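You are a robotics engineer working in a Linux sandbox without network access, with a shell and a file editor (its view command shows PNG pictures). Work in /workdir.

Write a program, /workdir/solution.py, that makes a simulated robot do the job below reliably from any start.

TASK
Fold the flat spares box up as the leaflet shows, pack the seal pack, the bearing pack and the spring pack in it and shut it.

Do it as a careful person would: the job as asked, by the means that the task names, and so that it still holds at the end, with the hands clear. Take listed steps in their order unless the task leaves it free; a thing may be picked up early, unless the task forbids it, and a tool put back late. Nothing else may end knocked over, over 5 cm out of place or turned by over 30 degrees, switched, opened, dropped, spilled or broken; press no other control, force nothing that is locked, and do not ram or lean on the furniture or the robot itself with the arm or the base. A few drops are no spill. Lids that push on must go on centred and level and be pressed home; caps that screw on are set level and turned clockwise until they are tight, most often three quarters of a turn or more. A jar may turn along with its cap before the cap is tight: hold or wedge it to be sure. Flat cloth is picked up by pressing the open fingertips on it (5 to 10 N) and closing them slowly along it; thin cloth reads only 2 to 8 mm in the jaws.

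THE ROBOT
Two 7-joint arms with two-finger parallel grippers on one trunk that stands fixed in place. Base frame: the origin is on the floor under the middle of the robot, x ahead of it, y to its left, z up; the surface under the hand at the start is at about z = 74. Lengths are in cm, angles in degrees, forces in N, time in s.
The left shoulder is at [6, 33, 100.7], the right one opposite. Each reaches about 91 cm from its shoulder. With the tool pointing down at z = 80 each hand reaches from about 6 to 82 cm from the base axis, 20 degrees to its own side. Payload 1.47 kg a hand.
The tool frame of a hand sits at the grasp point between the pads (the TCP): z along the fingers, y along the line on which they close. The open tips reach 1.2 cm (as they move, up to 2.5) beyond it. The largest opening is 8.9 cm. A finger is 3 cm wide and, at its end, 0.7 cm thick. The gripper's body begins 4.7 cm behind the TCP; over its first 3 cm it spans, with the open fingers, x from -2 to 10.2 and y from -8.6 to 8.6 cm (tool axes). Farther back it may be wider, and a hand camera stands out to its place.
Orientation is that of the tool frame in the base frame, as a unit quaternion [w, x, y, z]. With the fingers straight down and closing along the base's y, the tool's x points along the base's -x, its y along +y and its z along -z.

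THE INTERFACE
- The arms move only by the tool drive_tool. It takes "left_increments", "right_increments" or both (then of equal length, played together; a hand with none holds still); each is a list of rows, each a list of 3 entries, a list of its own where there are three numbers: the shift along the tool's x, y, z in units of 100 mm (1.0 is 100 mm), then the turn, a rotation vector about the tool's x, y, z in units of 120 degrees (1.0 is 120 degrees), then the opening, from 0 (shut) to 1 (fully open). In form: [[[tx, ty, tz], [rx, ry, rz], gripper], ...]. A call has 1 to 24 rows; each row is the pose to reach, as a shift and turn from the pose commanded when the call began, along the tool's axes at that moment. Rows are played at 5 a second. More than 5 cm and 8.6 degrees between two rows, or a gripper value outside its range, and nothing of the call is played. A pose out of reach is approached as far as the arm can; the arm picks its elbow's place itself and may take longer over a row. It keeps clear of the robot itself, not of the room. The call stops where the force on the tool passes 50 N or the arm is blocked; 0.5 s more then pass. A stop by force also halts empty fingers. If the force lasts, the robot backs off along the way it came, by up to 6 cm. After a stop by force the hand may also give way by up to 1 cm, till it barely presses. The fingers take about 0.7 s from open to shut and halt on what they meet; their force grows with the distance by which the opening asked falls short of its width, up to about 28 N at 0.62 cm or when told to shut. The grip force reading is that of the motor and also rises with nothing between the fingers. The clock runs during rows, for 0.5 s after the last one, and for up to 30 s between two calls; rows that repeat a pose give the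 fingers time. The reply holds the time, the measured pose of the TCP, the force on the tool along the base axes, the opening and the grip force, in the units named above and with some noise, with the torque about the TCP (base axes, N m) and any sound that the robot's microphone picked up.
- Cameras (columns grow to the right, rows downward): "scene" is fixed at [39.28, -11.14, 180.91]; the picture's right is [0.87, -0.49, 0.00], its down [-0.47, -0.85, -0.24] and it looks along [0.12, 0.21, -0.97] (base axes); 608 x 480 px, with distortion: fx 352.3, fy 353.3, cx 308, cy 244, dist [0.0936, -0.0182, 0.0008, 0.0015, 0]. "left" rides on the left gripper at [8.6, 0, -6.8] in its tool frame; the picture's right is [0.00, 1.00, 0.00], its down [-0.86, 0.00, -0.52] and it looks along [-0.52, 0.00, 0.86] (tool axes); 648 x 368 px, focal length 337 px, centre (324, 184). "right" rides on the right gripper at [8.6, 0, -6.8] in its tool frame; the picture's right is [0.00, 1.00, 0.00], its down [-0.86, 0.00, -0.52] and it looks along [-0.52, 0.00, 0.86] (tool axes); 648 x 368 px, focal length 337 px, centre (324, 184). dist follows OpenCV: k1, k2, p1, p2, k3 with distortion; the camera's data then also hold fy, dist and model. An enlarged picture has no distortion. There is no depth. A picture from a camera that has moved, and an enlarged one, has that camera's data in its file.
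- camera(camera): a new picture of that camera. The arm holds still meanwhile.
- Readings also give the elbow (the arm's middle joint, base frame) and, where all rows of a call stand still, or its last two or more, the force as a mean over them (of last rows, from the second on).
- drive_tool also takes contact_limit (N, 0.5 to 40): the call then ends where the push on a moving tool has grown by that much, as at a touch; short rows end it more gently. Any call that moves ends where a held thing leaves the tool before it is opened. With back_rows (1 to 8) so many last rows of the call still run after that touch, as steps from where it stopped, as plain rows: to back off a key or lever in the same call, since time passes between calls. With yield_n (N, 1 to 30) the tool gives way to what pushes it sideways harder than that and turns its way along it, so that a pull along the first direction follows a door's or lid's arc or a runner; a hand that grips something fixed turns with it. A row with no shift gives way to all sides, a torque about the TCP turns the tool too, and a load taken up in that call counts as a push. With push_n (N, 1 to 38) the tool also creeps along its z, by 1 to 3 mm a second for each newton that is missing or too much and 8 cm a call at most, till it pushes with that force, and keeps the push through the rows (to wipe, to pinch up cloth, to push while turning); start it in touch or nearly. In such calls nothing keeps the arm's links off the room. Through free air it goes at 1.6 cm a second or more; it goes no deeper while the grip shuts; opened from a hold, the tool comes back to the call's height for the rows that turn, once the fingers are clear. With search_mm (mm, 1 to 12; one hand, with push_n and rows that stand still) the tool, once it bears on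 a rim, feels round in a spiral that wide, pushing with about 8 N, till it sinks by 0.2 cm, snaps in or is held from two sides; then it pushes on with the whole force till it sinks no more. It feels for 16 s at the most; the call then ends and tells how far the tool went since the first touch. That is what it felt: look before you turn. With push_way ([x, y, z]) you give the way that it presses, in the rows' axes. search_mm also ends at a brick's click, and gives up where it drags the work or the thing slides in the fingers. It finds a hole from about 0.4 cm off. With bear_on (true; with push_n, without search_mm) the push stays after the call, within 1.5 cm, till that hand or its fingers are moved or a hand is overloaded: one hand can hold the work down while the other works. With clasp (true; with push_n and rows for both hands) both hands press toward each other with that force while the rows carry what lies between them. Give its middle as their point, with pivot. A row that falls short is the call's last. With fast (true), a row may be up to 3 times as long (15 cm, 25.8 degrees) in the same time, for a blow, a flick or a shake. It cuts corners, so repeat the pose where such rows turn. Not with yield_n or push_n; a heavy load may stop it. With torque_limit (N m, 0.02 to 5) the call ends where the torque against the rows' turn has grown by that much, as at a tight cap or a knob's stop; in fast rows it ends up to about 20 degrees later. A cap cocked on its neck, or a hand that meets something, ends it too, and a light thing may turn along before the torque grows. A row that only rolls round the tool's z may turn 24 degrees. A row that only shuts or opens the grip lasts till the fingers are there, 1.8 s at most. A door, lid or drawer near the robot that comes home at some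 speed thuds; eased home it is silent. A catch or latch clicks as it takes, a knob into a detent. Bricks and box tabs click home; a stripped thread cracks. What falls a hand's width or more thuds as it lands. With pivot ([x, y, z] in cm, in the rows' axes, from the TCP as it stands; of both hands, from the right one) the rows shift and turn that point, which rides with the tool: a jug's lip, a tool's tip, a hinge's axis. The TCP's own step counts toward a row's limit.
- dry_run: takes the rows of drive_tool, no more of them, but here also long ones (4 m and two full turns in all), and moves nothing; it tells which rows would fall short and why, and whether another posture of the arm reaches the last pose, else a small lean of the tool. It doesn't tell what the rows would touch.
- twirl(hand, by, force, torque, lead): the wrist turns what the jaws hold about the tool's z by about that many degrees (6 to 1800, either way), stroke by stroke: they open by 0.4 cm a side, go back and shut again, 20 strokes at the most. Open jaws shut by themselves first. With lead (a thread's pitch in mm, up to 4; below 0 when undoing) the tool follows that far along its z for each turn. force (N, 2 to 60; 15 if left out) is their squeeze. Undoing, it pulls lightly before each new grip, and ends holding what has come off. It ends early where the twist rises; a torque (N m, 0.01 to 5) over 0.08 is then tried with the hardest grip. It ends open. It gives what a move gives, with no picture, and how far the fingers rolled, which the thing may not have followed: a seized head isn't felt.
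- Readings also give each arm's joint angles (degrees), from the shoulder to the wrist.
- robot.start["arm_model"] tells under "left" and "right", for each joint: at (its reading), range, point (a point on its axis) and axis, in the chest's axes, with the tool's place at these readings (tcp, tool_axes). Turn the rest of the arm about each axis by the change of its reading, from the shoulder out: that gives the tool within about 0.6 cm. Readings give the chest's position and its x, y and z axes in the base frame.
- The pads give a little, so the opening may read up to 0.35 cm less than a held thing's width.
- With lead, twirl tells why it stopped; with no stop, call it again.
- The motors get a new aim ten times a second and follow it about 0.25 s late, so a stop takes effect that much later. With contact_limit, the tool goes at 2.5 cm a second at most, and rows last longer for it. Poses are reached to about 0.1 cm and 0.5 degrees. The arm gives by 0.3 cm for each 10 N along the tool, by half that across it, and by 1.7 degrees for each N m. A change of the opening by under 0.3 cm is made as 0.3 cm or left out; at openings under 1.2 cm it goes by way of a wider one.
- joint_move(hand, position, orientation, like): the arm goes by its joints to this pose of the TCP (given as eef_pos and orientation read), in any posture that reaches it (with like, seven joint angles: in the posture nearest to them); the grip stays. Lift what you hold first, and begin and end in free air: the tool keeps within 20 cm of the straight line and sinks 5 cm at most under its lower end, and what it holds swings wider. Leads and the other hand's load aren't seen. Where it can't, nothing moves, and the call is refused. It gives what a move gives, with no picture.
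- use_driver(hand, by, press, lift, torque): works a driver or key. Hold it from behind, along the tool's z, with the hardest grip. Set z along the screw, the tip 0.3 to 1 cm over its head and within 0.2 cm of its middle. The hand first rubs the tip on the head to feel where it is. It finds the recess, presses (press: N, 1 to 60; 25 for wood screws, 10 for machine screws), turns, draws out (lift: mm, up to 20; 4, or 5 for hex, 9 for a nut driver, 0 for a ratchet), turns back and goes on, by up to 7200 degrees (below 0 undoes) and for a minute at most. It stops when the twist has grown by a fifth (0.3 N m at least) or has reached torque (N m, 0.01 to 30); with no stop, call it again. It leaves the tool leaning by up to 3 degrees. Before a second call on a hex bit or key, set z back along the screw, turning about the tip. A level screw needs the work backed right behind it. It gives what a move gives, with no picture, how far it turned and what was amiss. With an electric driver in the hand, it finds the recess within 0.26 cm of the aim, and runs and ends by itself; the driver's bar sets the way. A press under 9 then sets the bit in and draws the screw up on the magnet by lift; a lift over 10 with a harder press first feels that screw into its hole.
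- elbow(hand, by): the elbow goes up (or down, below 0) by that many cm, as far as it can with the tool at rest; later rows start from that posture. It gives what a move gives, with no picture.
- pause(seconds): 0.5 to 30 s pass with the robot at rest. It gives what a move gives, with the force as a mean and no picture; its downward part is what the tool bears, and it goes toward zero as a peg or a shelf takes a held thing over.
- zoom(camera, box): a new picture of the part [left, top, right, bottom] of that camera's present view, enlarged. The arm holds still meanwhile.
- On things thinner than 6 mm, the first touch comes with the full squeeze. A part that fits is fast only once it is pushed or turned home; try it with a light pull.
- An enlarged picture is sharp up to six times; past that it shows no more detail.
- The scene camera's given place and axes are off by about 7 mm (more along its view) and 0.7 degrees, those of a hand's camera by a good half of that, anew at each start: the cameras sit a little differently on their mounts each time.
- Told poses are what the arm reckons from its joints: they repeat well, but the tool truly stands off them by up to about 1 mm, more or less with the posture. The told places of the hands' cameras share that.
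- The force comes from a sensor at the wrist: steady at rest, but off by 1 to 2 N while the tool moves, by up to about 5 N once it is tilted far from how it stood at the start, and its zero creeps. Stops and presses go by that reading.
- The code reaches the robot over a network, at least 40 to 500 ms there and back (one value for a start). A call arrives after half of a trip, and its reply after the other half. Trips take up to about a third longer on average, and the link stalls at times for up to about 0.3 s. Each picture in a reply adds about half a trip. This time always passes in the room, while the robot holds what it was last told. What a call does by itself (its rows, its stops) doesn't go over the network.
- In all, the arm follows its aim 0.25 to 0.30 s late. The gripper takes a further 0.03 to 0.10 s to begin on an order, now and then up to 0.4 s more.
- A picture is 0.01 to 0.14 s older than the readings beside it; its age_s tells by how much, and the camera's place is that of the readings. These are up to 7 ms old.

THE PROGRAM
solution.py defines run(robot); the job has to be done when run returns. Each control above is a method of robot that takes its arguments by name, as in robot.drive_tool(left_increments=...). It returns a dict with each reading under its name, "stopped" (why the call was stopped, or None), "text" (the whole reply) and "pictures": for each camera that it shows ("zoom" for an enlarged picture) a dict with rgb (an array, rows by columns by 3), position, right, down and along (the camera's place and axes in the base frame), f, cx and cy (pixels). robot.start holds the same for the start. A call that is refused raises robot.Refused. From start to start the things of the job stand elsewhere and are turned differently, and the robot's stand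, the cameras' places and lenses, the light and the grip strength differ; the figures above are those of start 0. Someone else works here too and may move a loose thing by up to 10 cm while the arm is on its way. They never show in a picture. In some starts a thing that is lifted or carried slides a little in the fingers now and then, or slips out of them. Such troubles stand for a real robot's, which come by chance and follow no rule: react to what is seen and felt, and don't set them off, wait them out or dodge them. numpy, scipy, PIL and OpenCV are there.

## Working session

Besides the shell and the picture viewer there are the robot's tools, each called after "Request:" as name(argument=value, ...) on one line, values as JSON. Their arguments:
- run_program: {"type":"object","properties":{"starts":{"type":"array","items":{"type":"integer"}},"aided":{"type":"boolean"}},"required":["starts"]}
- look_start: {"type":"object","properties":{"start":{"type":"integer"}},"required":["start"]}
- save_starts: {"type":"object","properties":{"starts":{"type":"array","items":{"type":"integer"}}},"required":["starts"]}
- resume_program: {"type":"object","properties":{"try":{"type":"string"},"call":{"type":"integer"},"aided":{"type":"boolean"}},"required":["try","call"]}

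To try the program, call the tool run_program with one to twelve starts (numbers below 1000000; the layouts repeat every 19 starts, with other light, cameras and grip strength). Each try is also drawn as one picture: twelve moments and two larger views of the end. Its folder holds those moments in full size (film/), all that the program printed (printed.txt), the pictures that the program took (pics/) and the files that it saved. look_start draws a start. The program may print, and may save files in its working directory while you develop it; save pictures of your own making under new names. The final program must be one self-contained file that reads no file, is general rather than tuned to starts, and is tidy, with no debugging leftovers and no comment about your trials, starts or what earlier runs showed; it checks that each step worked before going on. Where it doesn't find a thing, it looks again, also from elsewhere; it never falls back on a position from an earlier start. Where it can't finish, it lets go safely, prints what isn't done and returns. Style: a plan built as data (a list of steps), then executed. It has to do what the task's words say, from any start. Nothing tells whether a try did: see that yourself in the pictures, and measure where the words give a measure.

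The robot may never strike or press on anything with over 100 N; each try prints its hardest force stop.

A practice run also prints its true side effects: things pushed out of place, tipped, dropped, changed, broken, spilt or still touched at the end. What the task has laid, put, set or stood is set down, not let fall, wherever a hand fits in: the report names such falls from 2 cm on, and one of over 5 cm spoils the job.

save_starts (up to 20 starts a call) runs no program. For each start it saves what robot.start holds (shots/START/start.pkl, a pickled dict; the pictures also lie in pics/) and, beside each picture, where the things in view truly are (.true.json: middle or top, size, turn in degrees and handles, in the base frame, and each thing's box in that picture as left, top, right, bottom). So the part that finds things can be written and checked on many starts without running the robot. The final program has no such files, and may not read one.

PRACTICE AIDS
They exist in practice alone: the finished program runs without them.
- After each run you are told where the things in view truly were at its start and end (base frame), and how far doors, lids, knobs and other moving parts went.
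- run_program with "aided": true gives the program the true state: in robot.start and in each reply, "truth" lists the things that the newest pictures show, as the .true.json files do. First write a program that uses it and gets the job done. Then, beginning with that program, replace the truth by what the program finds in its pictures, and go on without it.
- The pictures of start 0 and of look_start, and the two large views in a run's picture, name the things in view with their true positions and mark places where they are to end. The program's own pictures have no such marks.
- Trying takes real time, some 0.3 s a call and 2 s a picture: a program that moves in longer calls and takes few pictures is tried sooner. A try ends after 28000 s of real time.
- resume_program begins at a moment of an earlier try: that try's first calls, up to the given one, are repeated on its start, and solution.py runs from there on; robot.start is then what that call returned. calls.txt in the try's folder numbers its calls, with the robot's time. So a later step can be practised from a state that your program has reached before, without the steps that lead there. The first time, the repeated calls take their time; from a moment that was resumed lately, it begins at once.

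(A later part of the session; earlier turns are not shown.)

```bash
cd /workdir/src; cat e_fold.py f_plan.py
```

```text
    # ------------------------------------------------------------ the tray

    def overbend(self, name, rest, first, most):
        """How far to bend a crease so that it springs back to `rest`: farther than last time if that fell short."""
        short = rest - self.angles.get(name, 0)
        again = name in self.bent and 0 < short < 30
        self.bent[name] = min(self.bent[name] + 1.8 * short, most) if again else first
        return self.bent[name]

    def fold_side(self, hand):
        """Catch a side by its edge, lift it, and bend it well past upright so that it springs back to there."""
        s, name = SIDE[hand], f'{hand} side'
        self.hold(OTHER[hand], -3 * s, 0)

        def tip(out, up):
            return self.box.tip([s * (10.15 + out), 0, up], s * EX, at=(-1.5, 0, 0))

        def arc(a, radius, off=0.15):
            return tip(radius * cosd(a) + off * sind(a), radius * sind(a) - off * cosd(a))

        self.rig.move(hand, tip(5.8, 9))
        if self.angles.get(name, 0) < 25:
            floor = self.land(hand, tip(5.8, 0)) - 0.08
            self.rig.move(hand, tip(5.4, floor), tip(3.5, floor), step=0.5, settle=2)
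            lift = (2, 4, 6, 8, 11, 15, 20, 25, 32, 39, 46, 53, 62)
            self.rig.move(hand, *[tip(3.5 * cosd(a), floor + 4.25 * sind(a)) for a in lift], settle=2)
            self.rig.move(hand, arc(55, 5.1, 0), tip(5.6, 2))
        over = self.overbend(name, 88, 153, 162)
        self.rig.move(hand, tip(5.6, 0.6))
        self.rig.move(hand, tip(1.2, 0.8), tip(0.3, 2.9), *[arc(a, 3.6) for a in (100, 120, 138, over)], step=0.8)
        self.rig.wait(15)
        self.rig.move(hand, arc(125, 3.6), arc(100, 3.6), tip(1.5, 3.4), tip(1.5, 7), step=1.2)
        self.watch(hand)
        self.look(**{name: 88, f'{hand} front ear': -15, f'{hand} back ear': -15})
        return self.angles[name] > 84

    def fold_ear(self, hand, end):
        """Sweep an ear round into the tray with a shut hand, never dragging its side inward."""
        s, t, name = SIDE[hand], {'front': -1, 'back': 1}[end], f'{hand} {end} ear'
        self.hold(OTHER[hand], -3 * s, 0)
        first, dwell, rest, least = {'front': (153, 0.5, 82, 72), 'back': (162, 12, 96, 89)}[end]
        over = self.overbend(name, rest, first, 172)

        def tip(inward, along, tilt=0.0, up=1.2):
            return self.box.tip([s * (10.15 - inward), t * (6.06 + along), up], s * EX, lean(tilt, -s * EX))

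        def bend(a, radius=3.8):
            return tip(radius * sind(a) + 1.3 - 0.14 * cosd(a), radius * cosd(a) + 0.9 + 0.14 * sind(a))

        self.rig.move(hand, tip(-6.5, 4.3, 10, 7), tip(-6.5, 4.3, 10, 5.5))
        self.rig.move(hand, tip(-6.5, 4.3, 10), tip(5.2, 4.3, 10), *[bend(a) for a in np.linspace(90, over, 7)],
                      step=1.2, settle=2, contact_limit=12)
        self.rig.wait(dwell)
        self.rig.move(hand, *[bend(a) for a in np.linspace(over, 90, 4)], tip(5.1, 2.8), tip(5.1, 2.8, up=6.5))
        self.watch(hand)
        self.look(**{name: rest})
        return self.angles[name] > least

    def square_side(self, hand):
        """Push a side upright again; the front wall needs its ends to bear on."""
        s, name = SIDE[hand], f'{hand} side'
        self.hold(OTHER[hand], -3 * s, 0)

        def tip(out, up):
            return self.box.tip([s * (10.15 + out), 0, up], s * EX, at=(-1.5, 0, 0))

        self.rig.move(hand, tip(3, 7), tip(3, 2.5))
        self.rig.move(hand, tip(0.1, 2.5), step=1, settle=8)
        self.rig.move(hand, tip(2, 2.5), tip(2, 7))
        self.watch(hand)
        self.look(**{name: 87})
        return self.angles[name] > 83

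    def raise_front(self):
        """Lift the front wall by the edge of the inner wall, rubbed upward with one pad, and push it upright."""
        hand, gap = 'right', 4
        self.hold('left', 2.5, 3.8, bearing=30, tilt=18)

        def tip(out, up):
            return self.box.tip([-1, -6.43 - out, up], -EX, lean(5, EY), gap, at=(0, -gap / 2, 0))

        def catch():
            self.rig.move(hand, tip(10.7, floor), tip(9.9, floor), step=0.5)
            self.rig.press(hand, [self.rig.cmd[hand]] * 6, 7, way=self.box.R[:, 1])

        def rub(*heights):
            start, now = self.rig.cmd[hand], self.rig.tip(hand, (0, -gap / 2, 0))[2] - self.eyes.table - floor
            poses = [start.moved(self.box.R @ [0, (z * z - now * now) / 15, z - now]) for z in heights]
            self.rig.press(hand, poses, 7, way=self.box.R[:, 1], settle=2)

        self.rig.move(hand, tip(6, 12), tip(10.8, 7), slack=2)
        floor = self.land(hand, tip(10.8, 0)) - 0.05
        catch()
        rub(0.2, 0.4, 0.6, 0.9, 1.2, 1.6, 2.0)
        rub(2.4, 2.8, 3.2, 3.6, 4.0)
        self.rig.wait(15)
        self.rig.sync(hand)
        self.rig.move(hand, tip(10, 1.5), tip(10.7, 0.6), step=1)
        catch()
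        rub(0.2, 0.4, 0.6, 0.9, 1.2, 1.6, 2.0)
        rub(2.4, 2.8, 3.2, 3.6, 4.0)
        rub(4.3, 4.6, 4.9, 5.2)
        rub(5.4, 5.6, 5.8, 6.0)
        self.rig.move(hand, tip(5, 5.8), tip(3, 6.3), tip(0.1, 6.3), tip(-0.5, 6.3), step=0.6, settle=6)
        self.rig.move(hand, tip(2, 7), tip(7, 7.5), tip(8.5, 11), step=1.5)
        self.watch(hand)
        self.loose.update({'wall top': 6.0, 'inner wall': 6.0})
        self.look(front_wall=47)
        return self.angles['front wall'] > 35

    def roll_front(self):
        """Roll the inner wall over the ears, pinch it against the front wall and press its tabs into the slots."""
        hand, X = 'right', -2.5
        self.hold('left', 2.5, 3.8, bearing=30, tilt=18)

        def tip(Y, z, gap=0.0, tilt=0.0):
            return self.box.tip([X, Y, z], -EX, lean(tilt, EY), gap, at=(0, gap / 2 + 0.28, 0))

        def roll(a, radius):
            top, crease = min(a, 90), np.interp(a, [46, 62, 105, 130], [-6.3, -6.6, -6.6, -6.35])
            return (crease + 0.64 * sind(top) + radius * sind(a) - 0.44 * cosd(a),
                    4.93 + 0.64 * cosd(top) + radius * cosd(a) + 0.14 * sind(a))

        def straddle(a):
            Y, z = roll(a, 3.4)
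            return tip(Y, z, Y - 0.28 - np.interp(a, [110, 130], [-8.3, -6.65]), np.interp(a, [94, 110], [-6, 0]))

        def jaws(gap, z, pull=0.0):
            return self.box.tip([X, -6.62 + gap / 2 - pull, z + 0.08 * pull], -EX, gap=gap)

        self.rig.move(hand, tip(-13, 14), tip(-15, 10), tip(-15, 5.8))
        self.rig.move(hand, *[tip(-6.93 - 8.6 * cosd(a), 8.6 * sind(a)) for a in range(48, 89, 8)],
                      *[tip(*roll(a, 3.7)) for a in (0, 15, 30, 40, 46, 54, 62, 70, 79, 88)], step=1, settle=2)
        self.rig.move(hand, *[tip(*roll(88 + gap, 3.7 - gap * 0.05), gap, -gap * 1.2)
                              for gap in np.arange(1.3, 5.4, 0.4)], settle=2)
        self.rig.move(hand, *[straddle(a) for a in (94, 100, 107, 114, 121, 128, 130)], step=1, settle=1)
        self.rig.move(hand, *[jaws(3.6, z) for z in (2.2, 1.7, 1.2, 0.8, 0.5)], settle=2)
        self.rig.move(hand, *[jaws(gap, 0.6) for gap in (3.2, 2.8, 2.4, 2.0, 1.6)], jaws(1.4, 0.6).opened(0), settle=2)
        for pull in np.arange(0.5, 2.6, 0.5):
            if self.rig.gap(hand) > 1.1:
                self.rig.move(hand, jaws(1.4, 0.6, pull).opened(0), settle=3)
        self.rig.move(hand, jaws(0.9, 0.6).opened(0), settle=2)
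        self.rig.move(hand, jaws(0.9, 0.6).opened(3), settle=2)
        self.rig.move(hand, jaws(0.9, 7).opened(3))
        self.press_tabs(hand)
        self.release()
        if self.rig.heard.count('click') < 2:
            self.press_tabs('left')
        self.angles.update({'front wall': 89.5, 'wall top': 81, 'inner wall': 98, 'left side': 89.5, 'right side': 89.5,
                            'left front ear': 90, 'right front ear': 90})
        self.loose = {}
        self.look()
        return self.rig.heard.count('click') >= 2

    def press_tabs(self, hand):
        s = SIDE[hand]
        top = self.box.tip([4 * s, -6.1, 5.6], s * EX)
        self.rig.move(hand, top.moved(EZ * 3), top, settle=2)
        self.rig.tare(hand)
        for force in (10, 20):
            if self.rig.heard.count('click') < 2:
                self.rig.press(hand, [self.rig.cmd[hand]] * 6, force)
        self.rig.move(hand, self.raised(hand, 9))
        self.rig.sync(hand)
        self.watch(hand)

    # ------------------------------------------------------------ the lid

    def side_grip(self, frame, gap=0.0, lift=0.0):
        """The right hand's pose astride its side wall."""
        return Pose(frame.point([-10.15, -2.5, 4.26 + lift]), frame.R @ aim(-EZ, -EY), gap)

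    def take_tray(self):
        """Take the tray by a side wall and slide it to where the lid is worked; the hand stays on."""
        near = self.sides[0]
        goal = Frame(float(np.clip(53.5, near + 8, near + 24)), -6, self.eyes.table, 90)
        self.rig.move('right', self.side_grip(self.box, 3, 10), self.side_grip(self.box, 3, 4), settle=1)
        self.rig.move('right', self.side_grip(self.box, 3), contact_limit=6)
        self.rig.move('right', self.side_grip(self.box), settle=3)
        if self.rig.gap('right') < 0.08:
            raise Trouble('the fingers missed the side wall')
        self.rig.move('right', self.side_grip(self.box, 0, 0.2), self.side_grip(goal, 0, 0.2), self.side_grip(goal),
                      step=1.5, settle=2, carrying=True)
        self.box = goal
        self.watch('left')
        self.look()
        if np.linalg.norm(self.box.origin - goal.origin) > 1.5 or abs(wrap(self.box.yaw - 90)) > 5:
            raise Trouble('the tray slipped in the fingers')

    def leave_tray(self):
        pose = self.rig.cmd['right'].opened(2)
        self.rig.move('right', pose, settle=2)
        self.rig.move('right', pose.moved(EZ * 8))
        self.watch('right')

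    def raise_back(self):
        """Get a finger under the end of the lid, where it overhangs the table, and push the back wall up."""
        self.take_tray()

        def tip(wall, lid, along, tilt, off=0.0):
            crease, u, inward = lid_axes(wall, lid)
            z, face = lean(tilt, -EY), np.array([0, -cosd(tilt), sind(tilt)])
            point = crease + u * along - inward * 0.14 + (z * 2.5 - face * (1.1 + off) if along > 15 else -face * 0.55)
            return self.box.tip(point + EX * 4, EX, z)

        under = tip(0, 0, 15.7, 25, 1.5)
        self.rig.move('left', under.moved(EZ * 12), under)
        lifts = (0, 0), (2, 1.5), (4, 3), (7, 5), (11, 8), (16, 12), (22, 16), (28, 21), (34, 26), (40, 30)
        self.rig.move('left', *[tip(wall, lid, 15.7, 25) for wall, lid in lifts], step=1.5)
        self.rig.move('left', tip(50, 35, 12, 35), tip(62, 33, 8.5, 45), tip(72, 25, 5, 50), tip(82, 15, 1.5, 50),
                      tip(91, 10, -0.7, 50), tip(94, 10, -0.7, 50), step=1.2)
        self.rig.wait(15)
        self.rig.move('left', tip(80, 15, 1.5, 50), tip(66, 20, 6, 50), tip(54, 16, 12, 40), tip(50, 14, 17, 25, 2),
                      step=2)
        self.angles.update({'back wall': 44, 'lid': 18})
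        self.rig.move('left', self.raised('left', 22))
        self.watch('left')
        self.leave_tray()
        self.look(back_wall=44, lid=18)
        return self.angles['back wall'] > 30

    def lid_now(self):
        return lid_axes(self.angles['back wall'], self.angles['lid'])

    def beside_lid(self, hand):
        return self.box.tip([SIDE[hand] * 20, 12, 24], SIDE[hand] * EX)

    def roll_wings(self):
        """Take both wings by their faces and roll them up."""
        crease, u, inward = self.lid_now()

        def grip(hand, a, gap=0.0, back=0.0):
            wing = SIDE[hand] * EX * cosd(a) + inward * sind(a)
            point = crease + SIDE[hand] * EX * 9.7 + u * 7.8 + wing * 2.3
            return self.box.tip(point, wing, -u * cosd(15) - wing * sind(15)).opened(gap).backed(back)

        now = {h: self.angles.get(f'{h} wing', 0) for h in HANDS}
        self.rig.go({h: [self.beside_lid(h), grip(h, now[h], 5, 7), grip(h, now[h], 5)] for h in HANDS})
        self.rig.go({h: [grip(h, now[h])] for h in HANDS}, settle=3)
        self.rig.go({h: [grip(h, a) for a in np.linspace(now[h], 88, 12)[1:]] for h in HANDS}, settle=8)
        self.rig.go({h: [grip(h, a) for a in (80, 72, 64, 56, 48)] for h in HANDS})
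        self.rig.go({h: [grip(h, 48, 2)] for h in HANDS}, settle=2)
        self.rig.go({h: [grip(h, 48, 2, 10)] for h in HANDS})
        self.watch(*HANDS)
        self.look(left_wing=46, right_wing=46)
        return all(self.angles[f'{h} wing'] > 33 for h in HANDS)

    def pinch_wing(self, hand):
        """Squeeze a wing nearly flat against the lid, so that it springs back to a right angle."""
        name, out = f'{hand} wing', SIDE[hand] * EX
        self.hold(OTHER[hand], -4 * SIDE[hand], -0.5)
        crease, u, inward = self.lid_now()

        def pinch(a, clear=0.0, wide=0.0):
            z, x = -u * cosd(35) - out * sind(35), out * cosd(35) - u * sind(35)
            depth = 3 * sind(a) - 0.14 * cosd(a) + wide
            gap = depth + 0.14 + clear
            point = crease + u * 8 + out * (9.7 + 3 * cosd(a) + 0.14 * sind(a)) + inward * (depth - gap / 2)
            return self.box.tip(point + x * 1.5, x, z, gap)

        over = self.overbend(name, 93, 159, 168)
        start = pinch(25, 1, 0.6).moved(self.box.R @ out)
        self.rig.move(hand, self.beside_lid(hand), start.backed(4), start)
        self.rig.move(hand, *[pinch(a, np.interp(a, [90, 110], [0.4, 0])) for a in (*range(45, 146, 10), over)],
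                      settle=3)
        self.rig.wait(10)
        self.rig.move(hand, *[pinch(a, 0.6 * (a < 100)) for a in (140, 125, 110, 95, 80, 65)], start,
                      start.backed(6), self.beside_lid(hand))
        self.release()
        self.watch(hand)
        self.look(**{name: 93})
        return self.angles[name] > 85

    def fold_flap(self):
        """Take the lid's flap by its faces and bend it in."""
        crease, u, inward = self.lid_now()

        def grip(a, gap=0.0, back=0.0):
            flap = u * cosd(a) + inward * sind(a)
            return self.box.tip(crease + u * 11.81 + flap * (1.1 + back) + EX * 3, EX, -flap).opened(gap)

        now = self.angles.get('flap', 0)
        self.stand_aside('right')
        self.rig.move('left', grip(now, 5, 7), grip(now, 5))
        self.rig.move('left', grip(now), settle=3)
        self.rig.move('left', *[grip(a) for a in np.linspace(now, 98, 13)[1:]], settle=2)
        self.rig.wait(10)
        self.rig.move('left', grip(85), grip(70), grip(58))
        self.rig.move('left', grip(58, 2), settle=2)
        self.rig.move('left', grip(58, 2, 6), self.box.tip([14, 2, 26], EX))
        self.watch(*HANDS)
        self.look(flap=55)
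        return self.angles['flap'] > 42

    # ------------------------------------------------------------ packing and shutting

    def in_slot(self, name):
        frame, pack = self.packs[name], PACKS[name]
        off = np.abs(self.box.local(frame.origin)[:2] - [pack.slot, 0.4])
        period = 90 if pack.width == pack.length else 180
        return off[0] < 0.9 and off[1] < 1.0 and abs((frame.yaw - self.box.yaw + 45) % period - 45) < 12

    def put_in(self, name):
        """Set a pack down in its place in the tray."""
        pack = PACKS[name]
        self.stand_aside('left' if self.packs[name].origin[1] < self.box.origin[1] else 'right')
        hand, hold = self.pick(name)
        s, start = SIDE[hand], self.held_frame(name, hand)
        yaw = self.box.yaw + (90 * (1 - s) / 2 * 2 - 90 if pack.width == pack.length else 180)
        x = turn(EZ, yaw) @ hold[:, 0]
        if x @ (EX + s * EY) < 0:
            yaw += 180
        slot = Frame(*self.box.point([pack.slot, 0.4, CARD]), yaw)
        near = Frame(*self.box.point([s * 17, -1, 0]), yaw)
        if abs(self.box.local(start.origin)[0]) < 17:
            route = [(start, 5.7), (slot, 5.4)]
        else:
            height = max(1.0, self.height_over(name, start.origin, near.origin))
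            route = [(start, height), (near, height), (near, 5.7), (slot, 5.4)]
        self.carry(name, hand, hold, route)
        self.rig.move(hand, self.raised(hand, 20))
        self.watch(*HANDS)
        views = [self.eyes.view(h) for h in HANDS]
        return self.find_box(views) and self.find_pack(name, views) and self.in_slot(name)

    def lid_push(self, wall, lid, along, tilt, off=0.0):
        """The left hand's pose with its shut tip on the outside of the lid."""
        crease, u, inward = lid_axes(wall, lid)
        z, face = lean(tilt, -EY), np.array([0, -cosd(tilt), sind(tilt)])
        bulge = max(p @ inward for s in (1, -1) for p in (s * face * 0.55, s * face * 1.25 - z * 0.9))
        return self.box.tip(crease + u * along - inward * (0.14 + off + bulge) + EX * 0.5, EX, z)

    def flap_push(self, lid, flap, off=0.0):
        """The right hand's pose with the edge of its shut tip on the outside of the flap."""
        crease, u, inward = lid_axes(90, lid)
        along, face = u * cosd(flap) + inward * sind(flap), u * sind(flap) - inward * cosd(flap)
        tilt = np.interp(flap + lid - 90, [10, 50], [0, 12])
        return self.box.tip(crease + u * 11.81 + along * 2.1 + face * (0.14 + off), -EY, lean(tilt, EY),
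                            at=(-1.5, 0, 0))

    def shut_lid(self):
        """Swing the lid over, tuck its flap in behind the front wall and press it level."""
        rig, box = self.rig, self.box
        wall, lid = self.angles['back wall'], self.angles['lid']

        def swing(t, off=0.0):
            return self.lid_push(wall + (90 - wall) * t, lid + (46 - lid) * t, 8, 45, off)

        def rim(up):
            return box.tip([-1, -6.5, 5.07 + up], -EY, lean(18, EY))

        def behind(off, up=0.0):
            return box.tip([0, 7.41 + off, 3.2 + up], EX, lean(20, -EY))

        rig.move('left', box.tip([20, 18, 24], EX))
        rig.move('right', box.tip([-6, -8, 16], -EY), rim(4), rim(0.3), settle=2)
        rig.tare('right')
        rig.press('right', [rig.cmd['right']] * 6, 8, way=-EZ, bear_on=True)
        rig.move('left', swing(0, 3).moved(EZ * 8), swing(0, 2))
        rig.move('left', *[swing(t) for t in np.linspace(0, 1, 11)], step=1.5, settle=2)
        rig.sync('right')
        rig.move('right', rig.cmd['right'].moved(EZ), box.tip([-1, -9.5, 10], -EY, lean(6, EY)),
                 box.tip([-1, -9.5, 15], -EY))
        rig.sync('right')
        flap = self.angles['flap']
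        rig.move('right', self.flap_push(46, flap, 2), self.flap_push(46, flap), self.flap_push(50, flap + 2),
                 self.flap_push(53, flap + 3), step=1, settle=2)
        rig.move('left', swing(1, 2), behind(2, 6), behind(1), behind(0), step=2, settle=2)
        tuck = (58, 65), (62, 75), (65, 88), (68, 98), (72, 102), (76, 102), (78, 103)
        rig.move('right', *[self.flap_push(*angles) for angles in tuck], step=0.6, settle=2)
        rig.move('left', behind(1), step=0.5)
        rig.move('left', behind(1, 7), self.lid_push(90, 77, 7.5, 30, 2.5), self.lid_push(90, 78, 7.5, 30), step=1.5,
                 settle=2)
        rig.move('right', self.flap_push(78, 103, 0.8).moved(EZ * 0.5), self.flap_push(78, 103, 1.5).moved(EZ * 8),
                 step=1)
        rig.move('left', self.lid_push(90, 92, 7.5, 30), step=0.3, settle=2)
        rig.wait(15)
        rig.move('left', self.lid_push(90, 84, 7.5, 30), step=0.3)
        self.angles.update({'back wall': 88, 'lid': 92, 'flap': 88})
        self.watch(*HANDS)
        self.look(back_wall=88, lid=92)
        return self.angles['back wall'] + self.angles['lid'] > 174


# ---------------------------------------------------------------- the plan

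TABLE = 74.0
Step = namedtuple('Step', 'name action arguments tries')
PLAN = [
    Step('find the box and the packs', Job.survey, (), 2),
    Step('set the packs aside', Job.clear_packs, (), 5),
    Step('turn the flat box lid toward the robot', Job.bring_box, (), 3),
    Step('check the cameras on the flat box', Job.calibrate, (), 3),
    Step('fold the right side up', Job.fold_side, ('right',), 4),
    Step('fold the left side up', Job.fold_side, ('left',), 4),
    Step('fold the left front ear in', Job.fold_ear, ('left', 'front'), 3),
    Step('fold the left back ear in', Job.fold_ear, ('left', 'back'), 3),
    Step('stand the left side upright', Job.square_side, ('left',), 3),
    Step('fold the right front ear in', Job.fold_ear, ('right', 'front'), 3),
    Step('fold the right back ear in', Job.fold_ear, ('right', 'back'), 3),
    Step('stand the right side upright', Job.square_side, ('right',), 3),
    Step('fold the front wall up', Job.raise_front, (), 4),
    Step('roll the inner wall over and lock its tabs', Job.roll_front, (), 3),
    Step('fold the back wall and the lid up', Job.raise_back, (), 3),
    Step('fold the wings up', Job.roll_wings, (), 3),
    Step('fold the left wing in', Job.pinch_wing, ('left',), 3),
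    Step('fold the right wing in', Job.pinch_wing, ('right',), 3),
    Step('fold the flap in', Job.fold_flap, (), 3),
    *[Step(f'pack the {name}', Job.put_in, (name,), 5) for name in PACKS],
    Step('shut the lid', Job.shut_lid, (), 4),
]


def attempt(job, step):
    """Try a step till it has worked, looking afresh after any trouble."""
    for _ in range(step.tries):
        try:
            if step.action(job, *step.arguments):
                return True
            print(f'{step.name}: it did not work')
        except Trouble as trouble:
            print(f'{step.name}: {trouble}')
            try:
                job.let_go()
                if job.box:
                    job.watch(*HANDS)
                    job.look()
            except Trouble as more:
                print(f'{step.name}: {more}')
    return False


def run(robot):
    job = Job(robot)
    for done, step in enumerate(PLAN):
        if not attempt(job, step):
            print('Not done: ' + '; '.join(left.name for left in PLAN[done:]))
            break
    else:
        print('The box is folded, packed and shut.')
    try:
        job.let_go()
    except Trouble as trouble:
        print(f'letting go: {trouble}')
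```

```bash
cd /workdir/src; cat d_job.py; cat x_a.py x_trace.py; cat mk
```

```text
# ---------------------------------------------------------------- the job

MIDDLE = np.array([0, 4.0, 0])
MAP_X, MAP_Y = np.indices(MAP_SHAPE) * MAP_CELL + MAP_CORNER[:, None, None]


def footprint(slabs):
    """The cells of the map that lie under convex blocks."""
    mask = np.zeros(MAP_SHAPE, np.uint8)
    for slab in slabs:
        cells = (slab[:, :2] - MAP_CORNER)[:, ::-1] / MAP_CELL
        cv2.fillConvexPoly(mask, cv2.convexHull(np.int32(cells * 8)), 1, shift=3)
    return mask > 0


def room(free):
    """For each cell of the map, how far it is from the nearest cell that is not free."""
    return ndimage.distance_transform_edt(free) * MAP_CELL


def cell(point):
    return tuple(np.clip(np.round((point[:2] - MAP_CORNER) / MAP_CELL), 0, np.array(MAP_SHAPE) - 1).astype(int))


def lid_axes(wall, lid):
    """The lid's crease in the box frame, the way along the lid and the way into it, for these crease angles."""
    a = wall + lid
    return (np.array([0, 6.4 + 4.8 * cosd(wall), CARD / 2 + 4.8 * sind(wall)]),
            np.array([0, cosd(a), sind(a)]), np.array([0, -sind(a), cosd(a)]))


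class Job:
    """What is known of the table, the box and the packs, and the moves that work on them."""

    def __init__(self, robot):
        self.rig = Rig(robot)
        self.eyes = Eyes(self.rig, TABLE)
        self.box, self.angles, self.loose = None, {}, {}
        self.packs, self.bent = {}, {}
        self.sides = self.bare = self.station = None
        self.holder = None

    # ------------------------------------------------------------ looking

    @property
    def table(self):
        return Frame(0, 0, self.eyes.table, 0)

    def box_slabs(self, frame=None):
        return BOX.slabs(BOX.placed(frame or self.box, self.angles))

    def pack_slabs(self, name):
        return PACK_SOLIDS[name].slabs(PACK_SOLIDS[name].placed(self.packs[name], {}))

    def on_table(self, margin=0.0):
        near, right, left = self.sides
        return (MAP_X > near + margin) & (MAP_Y > right + margin) & (MAP_Y < left - margin)

    def overview(self, ahead=56):
        """Pictures of the whole table from high up on both sides."""
        self.let_go()
        views = []
        for y, outward in ((34, 0), (42, 22)):
            self.rig.go({h: [self.table.tip([ahead, s * y, 34], s * EY, lean(outward, s * EY), MAX_GAP)]
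                         for h, s in SIDE.items()}, settle=1)
            views += [self.eyes.view(h) for h in HANDS]
        return views

    def fit_box(self, views, frame, folded=()):
        """Fit the box near a frame; the creases in `folded` may stand at any angle."""
        angles = dict(self.angles)
        for name in folded:
            angles[name] = max(np.arange(0.0, 125, 5), key=lambda a: (
                self.eyes.overlap(views, BOX, 'card', frame, {**angles, name: a}) - 3 * abs(a - self.angles[name])))
        upright = [name for name in self.loose if 'ear' in name or 'side' in name and angles[name] > 55]
        fit = self.eyes.fit(views, BOX, 'card', frame, angles, {n: s for n, s in self.loose.items() if n not in upright})
        for name in upright:
            angle = self.eyes.cut_edge(views, fit.frame, fit.angles, name)
            if angle is not None:
                fit.angles[name] = angle
        return fit

    def find_box(self, views, folded=()):
        """Take the box's place and angles from these pictures, if they show it; it may have been moved."""
        fits = [self.fit_box(views, self.box, folded)] if self.box else []
        if not fits or fits[0].share < 0.55:
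            guess = self.box or Frame(55, 0, self.eyes.table, 0)
            frame = self.eyes.search(views, BOX, 'card', guess, self.angles, guess.yaw + np.arange(0, 360, 6))
            fits.append(self.fit_box(views, frame, folded))
        fit = max(fits, key=lambda f: f.count)
        if fit.share < 0.45 or fit.count < 60:
            return False
        self.box, self.angles = fit.frame, fit.angles
        return True

    def look(self, **expected):
        """Find the box from where the hands are, else from above. Name the creases just folded with their angles."""
        expected = {name.replace('_', ' '): angle for name, angle in expected.items()}
        self.angles.update(expected)
        self.loose.update(dict.fromkeys(expected, 6.0))
        if self.find_box([self.eyes.view(h) for h in HANDS], expected):
            return
        held = self.holder
        if not self.find_box(self.overview(), list(self.loose)):
            raise Trouble('the box is not to be seen')
        self.watch(*HANDS)
        if held:
            raise Trouble('the box had to be let go to be seen')

    def find_pack(self, name, views):
        """Take a pack's place from these pictures, if they show it."""
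        solid, colour = PACK_SOLIDS[name], PACKS[name].colour
        guess = self.packs.get(name) or Frame(55, 0, 0, 0)
        frame = self.eyes.search(views, solid, colour, Frame(*guess.origin[:2], self.eyes.table, 0), {},
                                 range(0, 180, 15), self.on_table())
        if footprint(self.box_slabs())[cell(frame.origin)]:
            frame.origin[2] += CARD
        fit = self.eyes.fit(views, solid, colour, frame, {}, {})
        if fit.share < 0.45 or fit.count < 15:
            return False
        self.packs[name] = fit.frame
        return True

    def find_packs(self, names):
        """Look over the whole table for packs, again from elsewhere for those that are missed."""
        for ahead in (56, 44, 66):
            views = self.overview(ahead)
            names = [name for name in names if not self.find_pack(name, views)]
            if not names:
                return views
        raise Trouble(f'the {names[0]} is not to be seen')

    # ------------------------------------------------------------ small moves

    def raised(self, hand, height):
        """The hand's pose, lifted straight up till its fingertips are that high over the table."""
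        return self.rig.cmd[hand].moved(EZ * max(0, self.eyes.table + height - self.rig.tip(hand)[2]))

    def watch(self, *hands):
        """Lift these hands to where their cameras see the whole box."""
        height = 29 if self.angles.get('back wall', 0) > 15 else 22
        self.rig.go({h: [self.raised(h, 9), self.box.tip([SIDE[h] * 14, 5, height], SIDE[h] * EX)] for h in hands},
                    settle=1, slack=8)

    def release(self):
        """Take the hand that pins the box off it."""
        if self.holder:
            hand, self.holder = self.holder[0], None
            self.rig.sync(hand)
            self.rig.move(hand, self.raised(hand, 9))
            self.rig.sync(hand)
            self.watch(hand)

    def let_go(self):
        """Open the fingers a little and draw both hands back along them and up, clear of everything."""
        self.holder = None
        for hand in sorted(HANDS, key=lambda h: -self.rig.tip(h)[2]):
            self.rig.sync(hand)
            pose = self.rig.cmd[hand]
            if self.rig.tip(hand)[2] > self.eyes.table + 20:
                continue
            if self.rig.gap(hand) > 0.15:
                pose = pose.opened(min(self.rig.gap(hand) + 1.2, MAX_GAP))
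            try:
                self.rig.move(hand, pose, settle=2, slack=8)
                self.rig.move(hand, pose.moved(EZ * 4 - pose.R[:, 2] * 3), step=2, slack=8)
                self.rig.move(hand, self.raised(hand, 22), slack=8)
            except Trouble as trouble:
                print(f'the {hand} hand did not come free: {trouble}')
            self.rig.sync(hand)

    def land(self, hand, pose):
        """Press a fingertip lightly on the table near a pose; gives how far over that pose it rests."""
        self.rig.move(hand, pose.moved(EZ * 0.8), settle=3)
        self.rig.tare(hand)
        self.rig.move(hand, pose.moved(EZ * 0.2), contact_limit=8)
        self.rig.press(hand, [self.rig.cmd[hand]] * 5, 6, way=-EZ)
        rise = self.rig.cmd[hand].p[2] - pose.p[2]
        if self.rig.force(hand)[2] < 2:
            raise Trouble('the finger found no table under it')
        return rise

    def hold(self, hand, X, Y, bearing=0, tilt=15):
        """Pin the base of the box to the table with one shut hand."""
        if self.holder == (hand, X, Y):
            return
        self.release()
        out = np.array([SIDE[hand] * cosd(bearing), sind(bearing), 0])

        def tip(height):
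            return self.box.tip([X, Y, height], out, lean(tilt, -out), at=(1.5, 0, 0))

        self.rig.move(hand, tip(12), tip(6.5), settle=2)
        self.rig.tare(hand)
        self.rig.move(hand, tip(0.7), contact_limit=6)
        inward = self.rig.arm[hand].points[1] - self.box.origin
        self.rig.press(hand, [self.rig.cmd[hand]] * 8, 23, way=lean(8, inward), bear_on=True)
        self.holder = hand, X, Y
        self.look()
        if np.linalg.norm(self.box.local(self.rig.tip(hand, (1.5, 0, 0))) - [X, Y, CARD]) > 1.5:
            raise Trouble('the box was not where the hand came down')

    # ------------------------------------------------------------ packs

    def grasps(self, name):
        """The ways to take a pack across its width, best first, as hand and tool orientation."""
        frame, pack = self.packs[name], PACKS[name]
        others = [slab for other in self.packs if other != name for slab in self.pack_slabs(other)]
        walls = [slab for slab in self.box_slabs() if np.ptp(slab[:, 2]) > 1 and slab[:, 2].min() < frame.origin[2] + 2]
        space = room(~footprint(others + walls))
        options = []
        for hand, arm in self.rig.arm.items():
            out = unit((frame.origin - arm.points[1]) * [1, 1, 0])
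            for a in range(90, 450, 90 if pack.width == pack.length else 180):
                x = heading(frame.yaw + a)
                if x @ out < -0.3:
                    continue
                fingers = [frame.origin + np.cross(EZ, x) * s * (pack.width / 2 + 1) + x * t
                           for s in (1, -1) for t in (1, -1)]
                tight = max(0, 1.2 - min(space[cell(p)] for p in fingers))
                for tilt, toward in ((0, out), (8, out), (15, x * (x @ out)), (28, x * (x @ out))):
                    R = aim(lean(tilt, toward + 1e-6), x)
                    spare = min(arm.spare_reach(Pose(frame.origin + EZ * z, R, 0)) for z in (3, 12))
                    if spare > 0:
                        options.append((tilt + 20 * tight - 3 * x @ out - min(spare, 25) / 2, hand, R))
        if not options:
            raise Trouble(f'the {name} is out of reach')
        return [option[1:] for option in sorted(options, key=lambda option: option[0])]

    @staticmethod
    def grip_pose(frame, R, height, gap):
        """The pose with the lowest corner of the fingertips that high over the foot of a pack in this frame."""
        low = 1.5 * abs(R[2, 0]) + 3 * abs(R[2, 1])
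        return Pose(frame.origin + EZ * (0.35 + low + height) - R[:, 2] * 2.45, R, gap)

    def pick(self, name):
        """Take a pack and lift it a little. Gives the hand and its orientation in the frame of the pack."""
        width = PACKS[name].width
        for _ in range(4):
            hand, R = self.grasps(name)[0]
            aimed = self.packs[name]
            inside = footprint(self.box_slabs())[cell(aimed.origin)]
            gap = width + (1.2 if inside else 2.6)
            self.stand_aside(OTHER[hand])
            self.rig.move(hand, self.raised(hand, 22), self.grip_pose(aimed, R, 14, gap),
                          self.grip_pose(aimed, R, 8, gap), settle=2)
            if not self.find_pack(name, [self.eyes.view(hand)]):
                self.find_packs([name])
            elif np.linalg.norm(self.packs[name].origin - aimed.origin) < 1.5:
                break
        else:
            raise Trouble(f'the {name} does not stay in one place')
        frame = self.packs[name]
        R = turn(EZ, wrap(4 * (frame.yaw - aimed.yaw)) / 4) @ R
        self.rig.move(hand, self.grip_pose(frame, R, 5.5 if inside else 2.5, gap), settle=1)
        self.rig.move(hand, self.grip_pose(frame, R, 0, gap), contact_limit=6)
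        self.rig.move(hand, self.grip_pose(frame, R, 0, width - 0.3), settle=2)
        if self.rig.gap(hand) < width - 0.45 or self.rig.gap(hand) > width + 0.5 or not self.gripping(hand):
            raise Trouble(f'the fingers missed the {name}')
        return hand, turn(EZ, -bearing_of(R[:, 1])) @ R

    def gripping(self, hand):
        return self.rig.last[hand + '_grasp_force'] > 3

    def stand_aside(self, hand):
        s = SIDE[hand]
        aside = self.table.tip([48, s * 36, 28], s * EY)
        if self.rig.cmd[hand].distance(aside)[0] > 15:
            self.rig.move(hand, self.raised(hand, 22), aside)

    def carry(self, name, hand, hold, route):
        """Carry a held pack along (frame, height) stops, set it down at the last frame and let go of it."""
        width = PACKS[name].width
        poses = [self.grip_pose(frame, frame.R @ hold, height, width - 0.3) for frame, height in route]
        end = route[-1][0]
        self.rig.move(hand, *poses, step=3, settle=1, carrying=True)
        if not self.gripping(hand):
            raise Trouble(f'the {name} slipped out')
        down = self.grip_pose(end, end.R @ hold, 0, width - 0.3)
        try:
            self.rig.move(hand, down, step=1, carrying=True, contact_limit=5)
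        except Trouble:
            if self.rig.cmd[hand].p[2] - down.p[2] > 1.2:
                raise
        self.packs[name] = end
        down = self.rig.cmd[hand].opened(width + 0.8)
        self.rig.move(hand, down, settle=2)
        self.rig.move(hand, down.moved(EZ * 9), settle=1)

    def held_frame(self, name, hand):
        """The frame of a pack that was just taken, turned as the fingers close."""
        return Frame(*self.packs[name].origin, bearing_of(self.rig.cmd[hand].R[:, 1]))

    def height_over(self, name, start, end):
        """How high a pack has to be carried between two places to pass over all that lies between."""
        height = 1.0
        for slab in self.box_slabs() + [s for other in self.packs if other != name for s in self.pack_slabs(other)]:
            space = room(~footprint([slab]))
            if min(space[cell(start + (end - start) * t)] for t in np.linspace(0, 1, 30)) < 5:
                height = max(height, slab[:, 2].max() - self.eyes.table + 0.7)
        return height

    # ------------------------------------------------------------ making room

    def survey(self):
        """Find the box, the table's edges and the packs, and choose where to fold."""
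        for hand, s in SIDE.items():
            self.rig.hop(hand, self.table.tip([52, s * 34, 34], s * EY, gap=MAX_GAP))
        views = self.overview()
        if not self.find_box(views):
            views += self.overview(44) + self.overview(66)
            if not self.find_box(views):
                return False
        self.sides = self.eyes.table_sides(views, self.box_slabs())
        self.bare = self.eyes.bare_table(views, self.sides)
        missed = [name for name in PACKS if not self.find_pack(name, views)]
        if missed:
            self.find_packs(missed)
        covered = self.box_slabs() + [slab for name in PACKS for slab in self.pack_slabs(name)]
        self.bare |= (room(~footprint(covered)) < 2.5) & self.on_table()
        self.station = Frame(max(51.5, self.sides[0] + 7), -10, self.eyes.table, 90)
        return True

    def route(self):
        """The frames that the flat box is dragged through: over to the station, round, and into place."""
        if abs(wrap(self.station.yaw - self.box.yaw)) < 15:
            return [self.station]
        centre = self.station.point(MIDDLE)
        centre[0] = max(centre[0], self.sides[0] + 10)
        return [Frame(*(centre - turn(EZ, yaw) @ MIDDLE), yaw) for yaw in (self.box.yaw, 90)] + [self.station]

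    def work_area(self):
        """The cells that the box sweeps on its route and that the fingers need around it."""
        slabs, frames = [], [self.box] + self.route()
        for a, b in zip(frames, frames[1:]):
            for t in np.linspace(0, 1, 25):
                yaw = a.yaw + t * wrap(b.yaw - a.yaw)
                middle = a.point(MIDDLE) * (1 - t) + b.point(MIDDLE) * t
                slabs += self.box_slabs(Frame(*(middle - turn(EZ, yaw) @ MIDDLE), yaw))
        slabs.append(self.station.point([(x, y, 0) for x in (-19, 19) for y in (-12, 12)]))
        return footprint(slabs)

    def in_the_way(self, name, area):
        upright = abs(self.grasps(name)[0][1][2, 2]) > 0.999
        return room(~area)[footprint(self.pack_slabs(name))].min() < 1.5 or not upright

    def parking(self, name, hand, hold, area):
        """The nearest free place and turn for a pack outside the work area."""
        start, pack = self.held_frame(name, hand), PACKS[name]
        others = footprint([slab for other in self.packs if other != name for slab in self.pack_slabs(other)])
        radius = math.hypot(pack.width, pack.length) / 2
        space = np.minimum.reduce([room(~area) - 1.5, room(self.bare) - 0.5, room(~others) - 2]) - radius
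        shoulder = self.rig.arm[hand].points[1]
        span = np.hypot(MAP_X - shoulder[0], MAP_Y - shoulder[1])
        cost = np.hypot(MAP_X - start.origin[0], MAP_Y - start.origin[1]) + 25 * np.clip(1 - space, 0, None)
        cost[(span > 66) | (span < 30) | (space < -1.5)] = np.inf
        best = np.unravel_index(np.argmin(cost), MAP_SHAPE)
        if not np.isfinite(cost[best]):
            return None
        return Frame(MAP_X[best], MAP_Y[best], self.eyes.table, start.yaw)

    def clear_packs(self):
        """Set aside the packs that lie where the box is to be turned and folded, or too far off."""
        area = self.work_area()
        for name in sorted(PACKS, key=lambda n: -abs(self.packs[n].origin[1] - self.station.origin[1])):
            if self.in_the_way(name, area):
                hand, hold = self.pick(name)
                start, end = self.held_frame(name, hand), self.parking(name, hand, hold, area)
                if end is None:
                    raise Trouble(f'there is no room for the {name}')
                height = self.height_over(name, start.origin, end.origin)
                self.carry(name, hand, hold, [(start, height), (end, height)])
        self.find_box(self.find_packs(list(PACKS)))
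        area = self.work_area()
        return not any(room(~area)[footprint(self.pack_slabs(name))].min() < 0.5 for name in PACKS)

    def drag(self, goal):
        """One stroke toward a frame, with a fingertip of each hand pressed on the box."""
        middle = self.box.point(MIDDLE)
        shift = (goal.point(MIDDLE) - middle) * 1.05
        spin = float(np.clip(wrap(goal.yaw - self.box.yaw) * 1.35, -50, 50))
        flat = [slab for slab in self.box_slabs() if np.ptp(slab[:, 2]) < 1]
        inland = room(ndimage.binary_closing(footprint(flat))) > 1.8
        arms = {}
        for hand, s in SIDE.items():
            way = heading(90 * s - spin / 2)
            spots = [way * r for r in np.arange(5, 17, 0.5) if inland[cell(middle + way * r)]]
            if not spots:
                raise Trouble('the box offers no place to drag it by')
            arms[hand] = spots[-1]

        def tip(hand, t, height):
            point = middle + shift * t + turn(EZ, spin * t) @ arms[hand]
            return self.table.tip([*point[:2], height], heading(60 * SIDE[hand] + spin * (t - 0.5)))

        self.rig.go({h: [tip(h, 0, 10), tip(h, 0, 2.5)] for h in HANDS}, settle=1)
        self.rig.go({h: [tip(h, 0, 0.55)] for h in HANDS}, contact_limit=8)
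        self.rig.go({h: [self.rig.cmd[h]] * 3 for h in HANDS}, push_n=4)
        heights = {h: self.rig.tip(h)[2] - self.eyes.table for h in HANDS}
        for hand in HANDS:
            self.rig.sync(hand)
        self.rig.go({h: [tip(h, t, heights[h]) for t in np.linspace(0, 1, 15)[1:]] for h in HANDS}, push_n=4)
        for hand in HANDS:
            self.rig.sync(hand)
        self.rig.go({h: [self.raised(h, 5)] for h in HANDS})
        for hand in HANDS:
            self.rig.sync(hand)
        yaw = self.box.yaw + spin / 1.35
        self.box = Frame(*(middle + shift / 1.05 - turn(EZ, yaw) @ MIDDLE), yaw)
        middle = self.box.point(MIDDLE)
        self.rig.go({h: [self.table.tip([middle[0], middle[1] + s * 16, 27], s * EY)] for h, s in SIDE.items()},
                    settle=1)
        self.look()

    def bring_box(self):
        """Drag the flat box to the station, its lid toward the robot."""
        def off(goal):
            return np.linalg.norm(goal.point(MIDDLE) - self.box.point(MIDDLE)), abs(wrap(goal.yaw - self.box.yaw))

        for _ in range(16):
            route = self.route()
            if len(route) == 1 and off(route[0])[0] < 0.9 and off(route[0])[1] < 2.5:
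                return True
            self.drag(route[0] if len(route) == 1 or off(route[0])[0] > 5 else route[1])
        return False

    def calibrate(self):
        """Learn how the hand cameras sit on their mounts from pictures of the flat box from all round."""
        views, middle = [], self.box.point(MIDDLE)
        for bearing, height in ((45, 22), (135, 30), (90, 14), (90, 24)):
            self.rig.go({h: [self.table.tip(middle * [1, 1, 0] + heading(s * bearing) * [5, 15, 0] + EZ * height,
                                            heading(s * bearing))] for h, s in SIDE.items()}, settle=2)
            views += [self.eyes.view(h) for h in HANDS]
            if not self.find_box(views[-2:]):
                return False
        for _ in range(2):
            fit = self.eyes.fit(views, BOX, 'card', self.box, {}, {}, calibrate=True)
            self.box = fit.frame
        if fit.share < 0.75:
            self.eyes.mount = {h: np.zeros(6) for h in HANDS}
        self.watch(*HANDS)
        return fit.share >= 0.75
WHO=('right',); TRACE=('roll the inner',); CHUNK=2; SHOW=('fw','wt','iw','lfe','rfe','ls','rs'); LAST='roll the inner'; TRIES=1; CAMS=('scene',); BELOW=9.5
_land=Job.land
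def land(self,*a):
    r=_land(self,*a); log('   floor %.2f'%r, (self.rig.force(self.holder[0])@self.box.R).round(0)); return r
Job.land=land
_mv=Rig.move
def mv(self,hand,*p,**k):
    _mv(self,hand,*p,**k)
    if 'side up' in STEP[0] and JOB[0].holder and k.get('settle')==2: log('     F',*[(self.force(h)@JOB[0].box.R).round(0) for h in HANDS])
Rig.move=mv
TRACE, CHUNK, SHOW, LAST = globals().get('TRACE', ()), globals().get('CHUNK', 24), globals().get('SHOW', ()), globals().get('LAST')
JOB = [None]
_att2 = attempt
def attempt(job, step):
    JOB[0] = job
    ok = _att2(job, step._replace(tries=globals().get('TRIES', step.tries)))
    if LAST and LAST in step.name: raise SystemExit
    return ok
_run2 = run
def run(robot):
    try: _run2(robot)
    except SystemExit: pass
def trace(rig, hands, tag=''):
    job = JOB[0]; f = {h: rig.force(h) @ job.box.R for h in HANDS}; tips = {h: job.box.local(rig.tip(h)) for h in HANDS}
    for cam in globals().get('CAMS', ('scene',)): r = rig.call('camera', camera=cam)
    n = len(globals().get('CAMS', ('scene',)))
    s = ' '.join('%s %.0f' % (short(k), TRUTH[k]['now']) for k in BOX.hinges if k in TRUTH and TRUTH[k]['call'] > NCALL[0] - n and (short(k) in SHOW))
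    if TRUTH.get('flat spares box', {}).get('call', 0) > NCALL[0] - n:
        t = true_box(); s += ' box %s %.0f' % (job.box.local(t.origin)[:2].round(1), wrap(t.yaw - job.box.yaw))
    log('  T%d' % NCALL[0], tag, *['%s %s g%.1f F%s' % (h[0], tips[h].round(1), rig.gap(h), f[h].round(0)) for h in hands], s)
_go = Rig.go
def _trace_go(self, ways, step=4.0, settle=0, **k):
    if not any(w in STEP[0] for w in TRACE): return _go(self, ways, step=step, settle=settle, **k)
    n = max(map(len, ways.values())); chunk = 99 if 'push_n' in k else CHUNK
    for i in range(0, n, chunk):
        part = {h: w[i:i + chunk] or w[-1:] for h, w in ways.items()}
        _go(self, part, step=step, settle=settle if i + chunk >= n else 0, **k)
        if any(JOB[0].box.local(self.tip(h))[2] < globals().get('BELOW', 9.5) and h in globals().get('WHO', HANDS) for h in ways): trace(self, list(ways))
Rig.go = _trace_go
#!/usr/bin/env python3
"""mk [final] [truth] [RUN STEPWORDS] [extra.py]"""
import sys,pickle,zlib,base64
a=sys.argv[1:]; P='/workdir/src/'
s=''.join(open(P+f).read() for f in ('a_base.py','b_model.py','c_eyes.py','d_job.py','e_fold.py','f_plan.py'))
if 'final' not in a:
    s+=open(P+'z_dev.py').read()
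    if 'truth' in a: s+='\nUSE_TRUTH = True\n'; a.remove('truth')
    for f in [x for x in a if x.endswith('.py')]: s+='\n'+open(P+f).read(); a.remove(f)
    if a:
        S=pickle.load(open(f'/workdir/runs/{a[0]}/states.pkl','rb')); name=[n for n in S if a[1] in n][0]
        s+=f'\nRESUME = ({name!r}, {base64.b64encode(zlib.compress(S[name]))!r})\n'; print(name,'call',pickle.loads(S[name])['call'])
compile(s,'solution.py','exec'); open('/workdir/solution.py','w').write(s)
```

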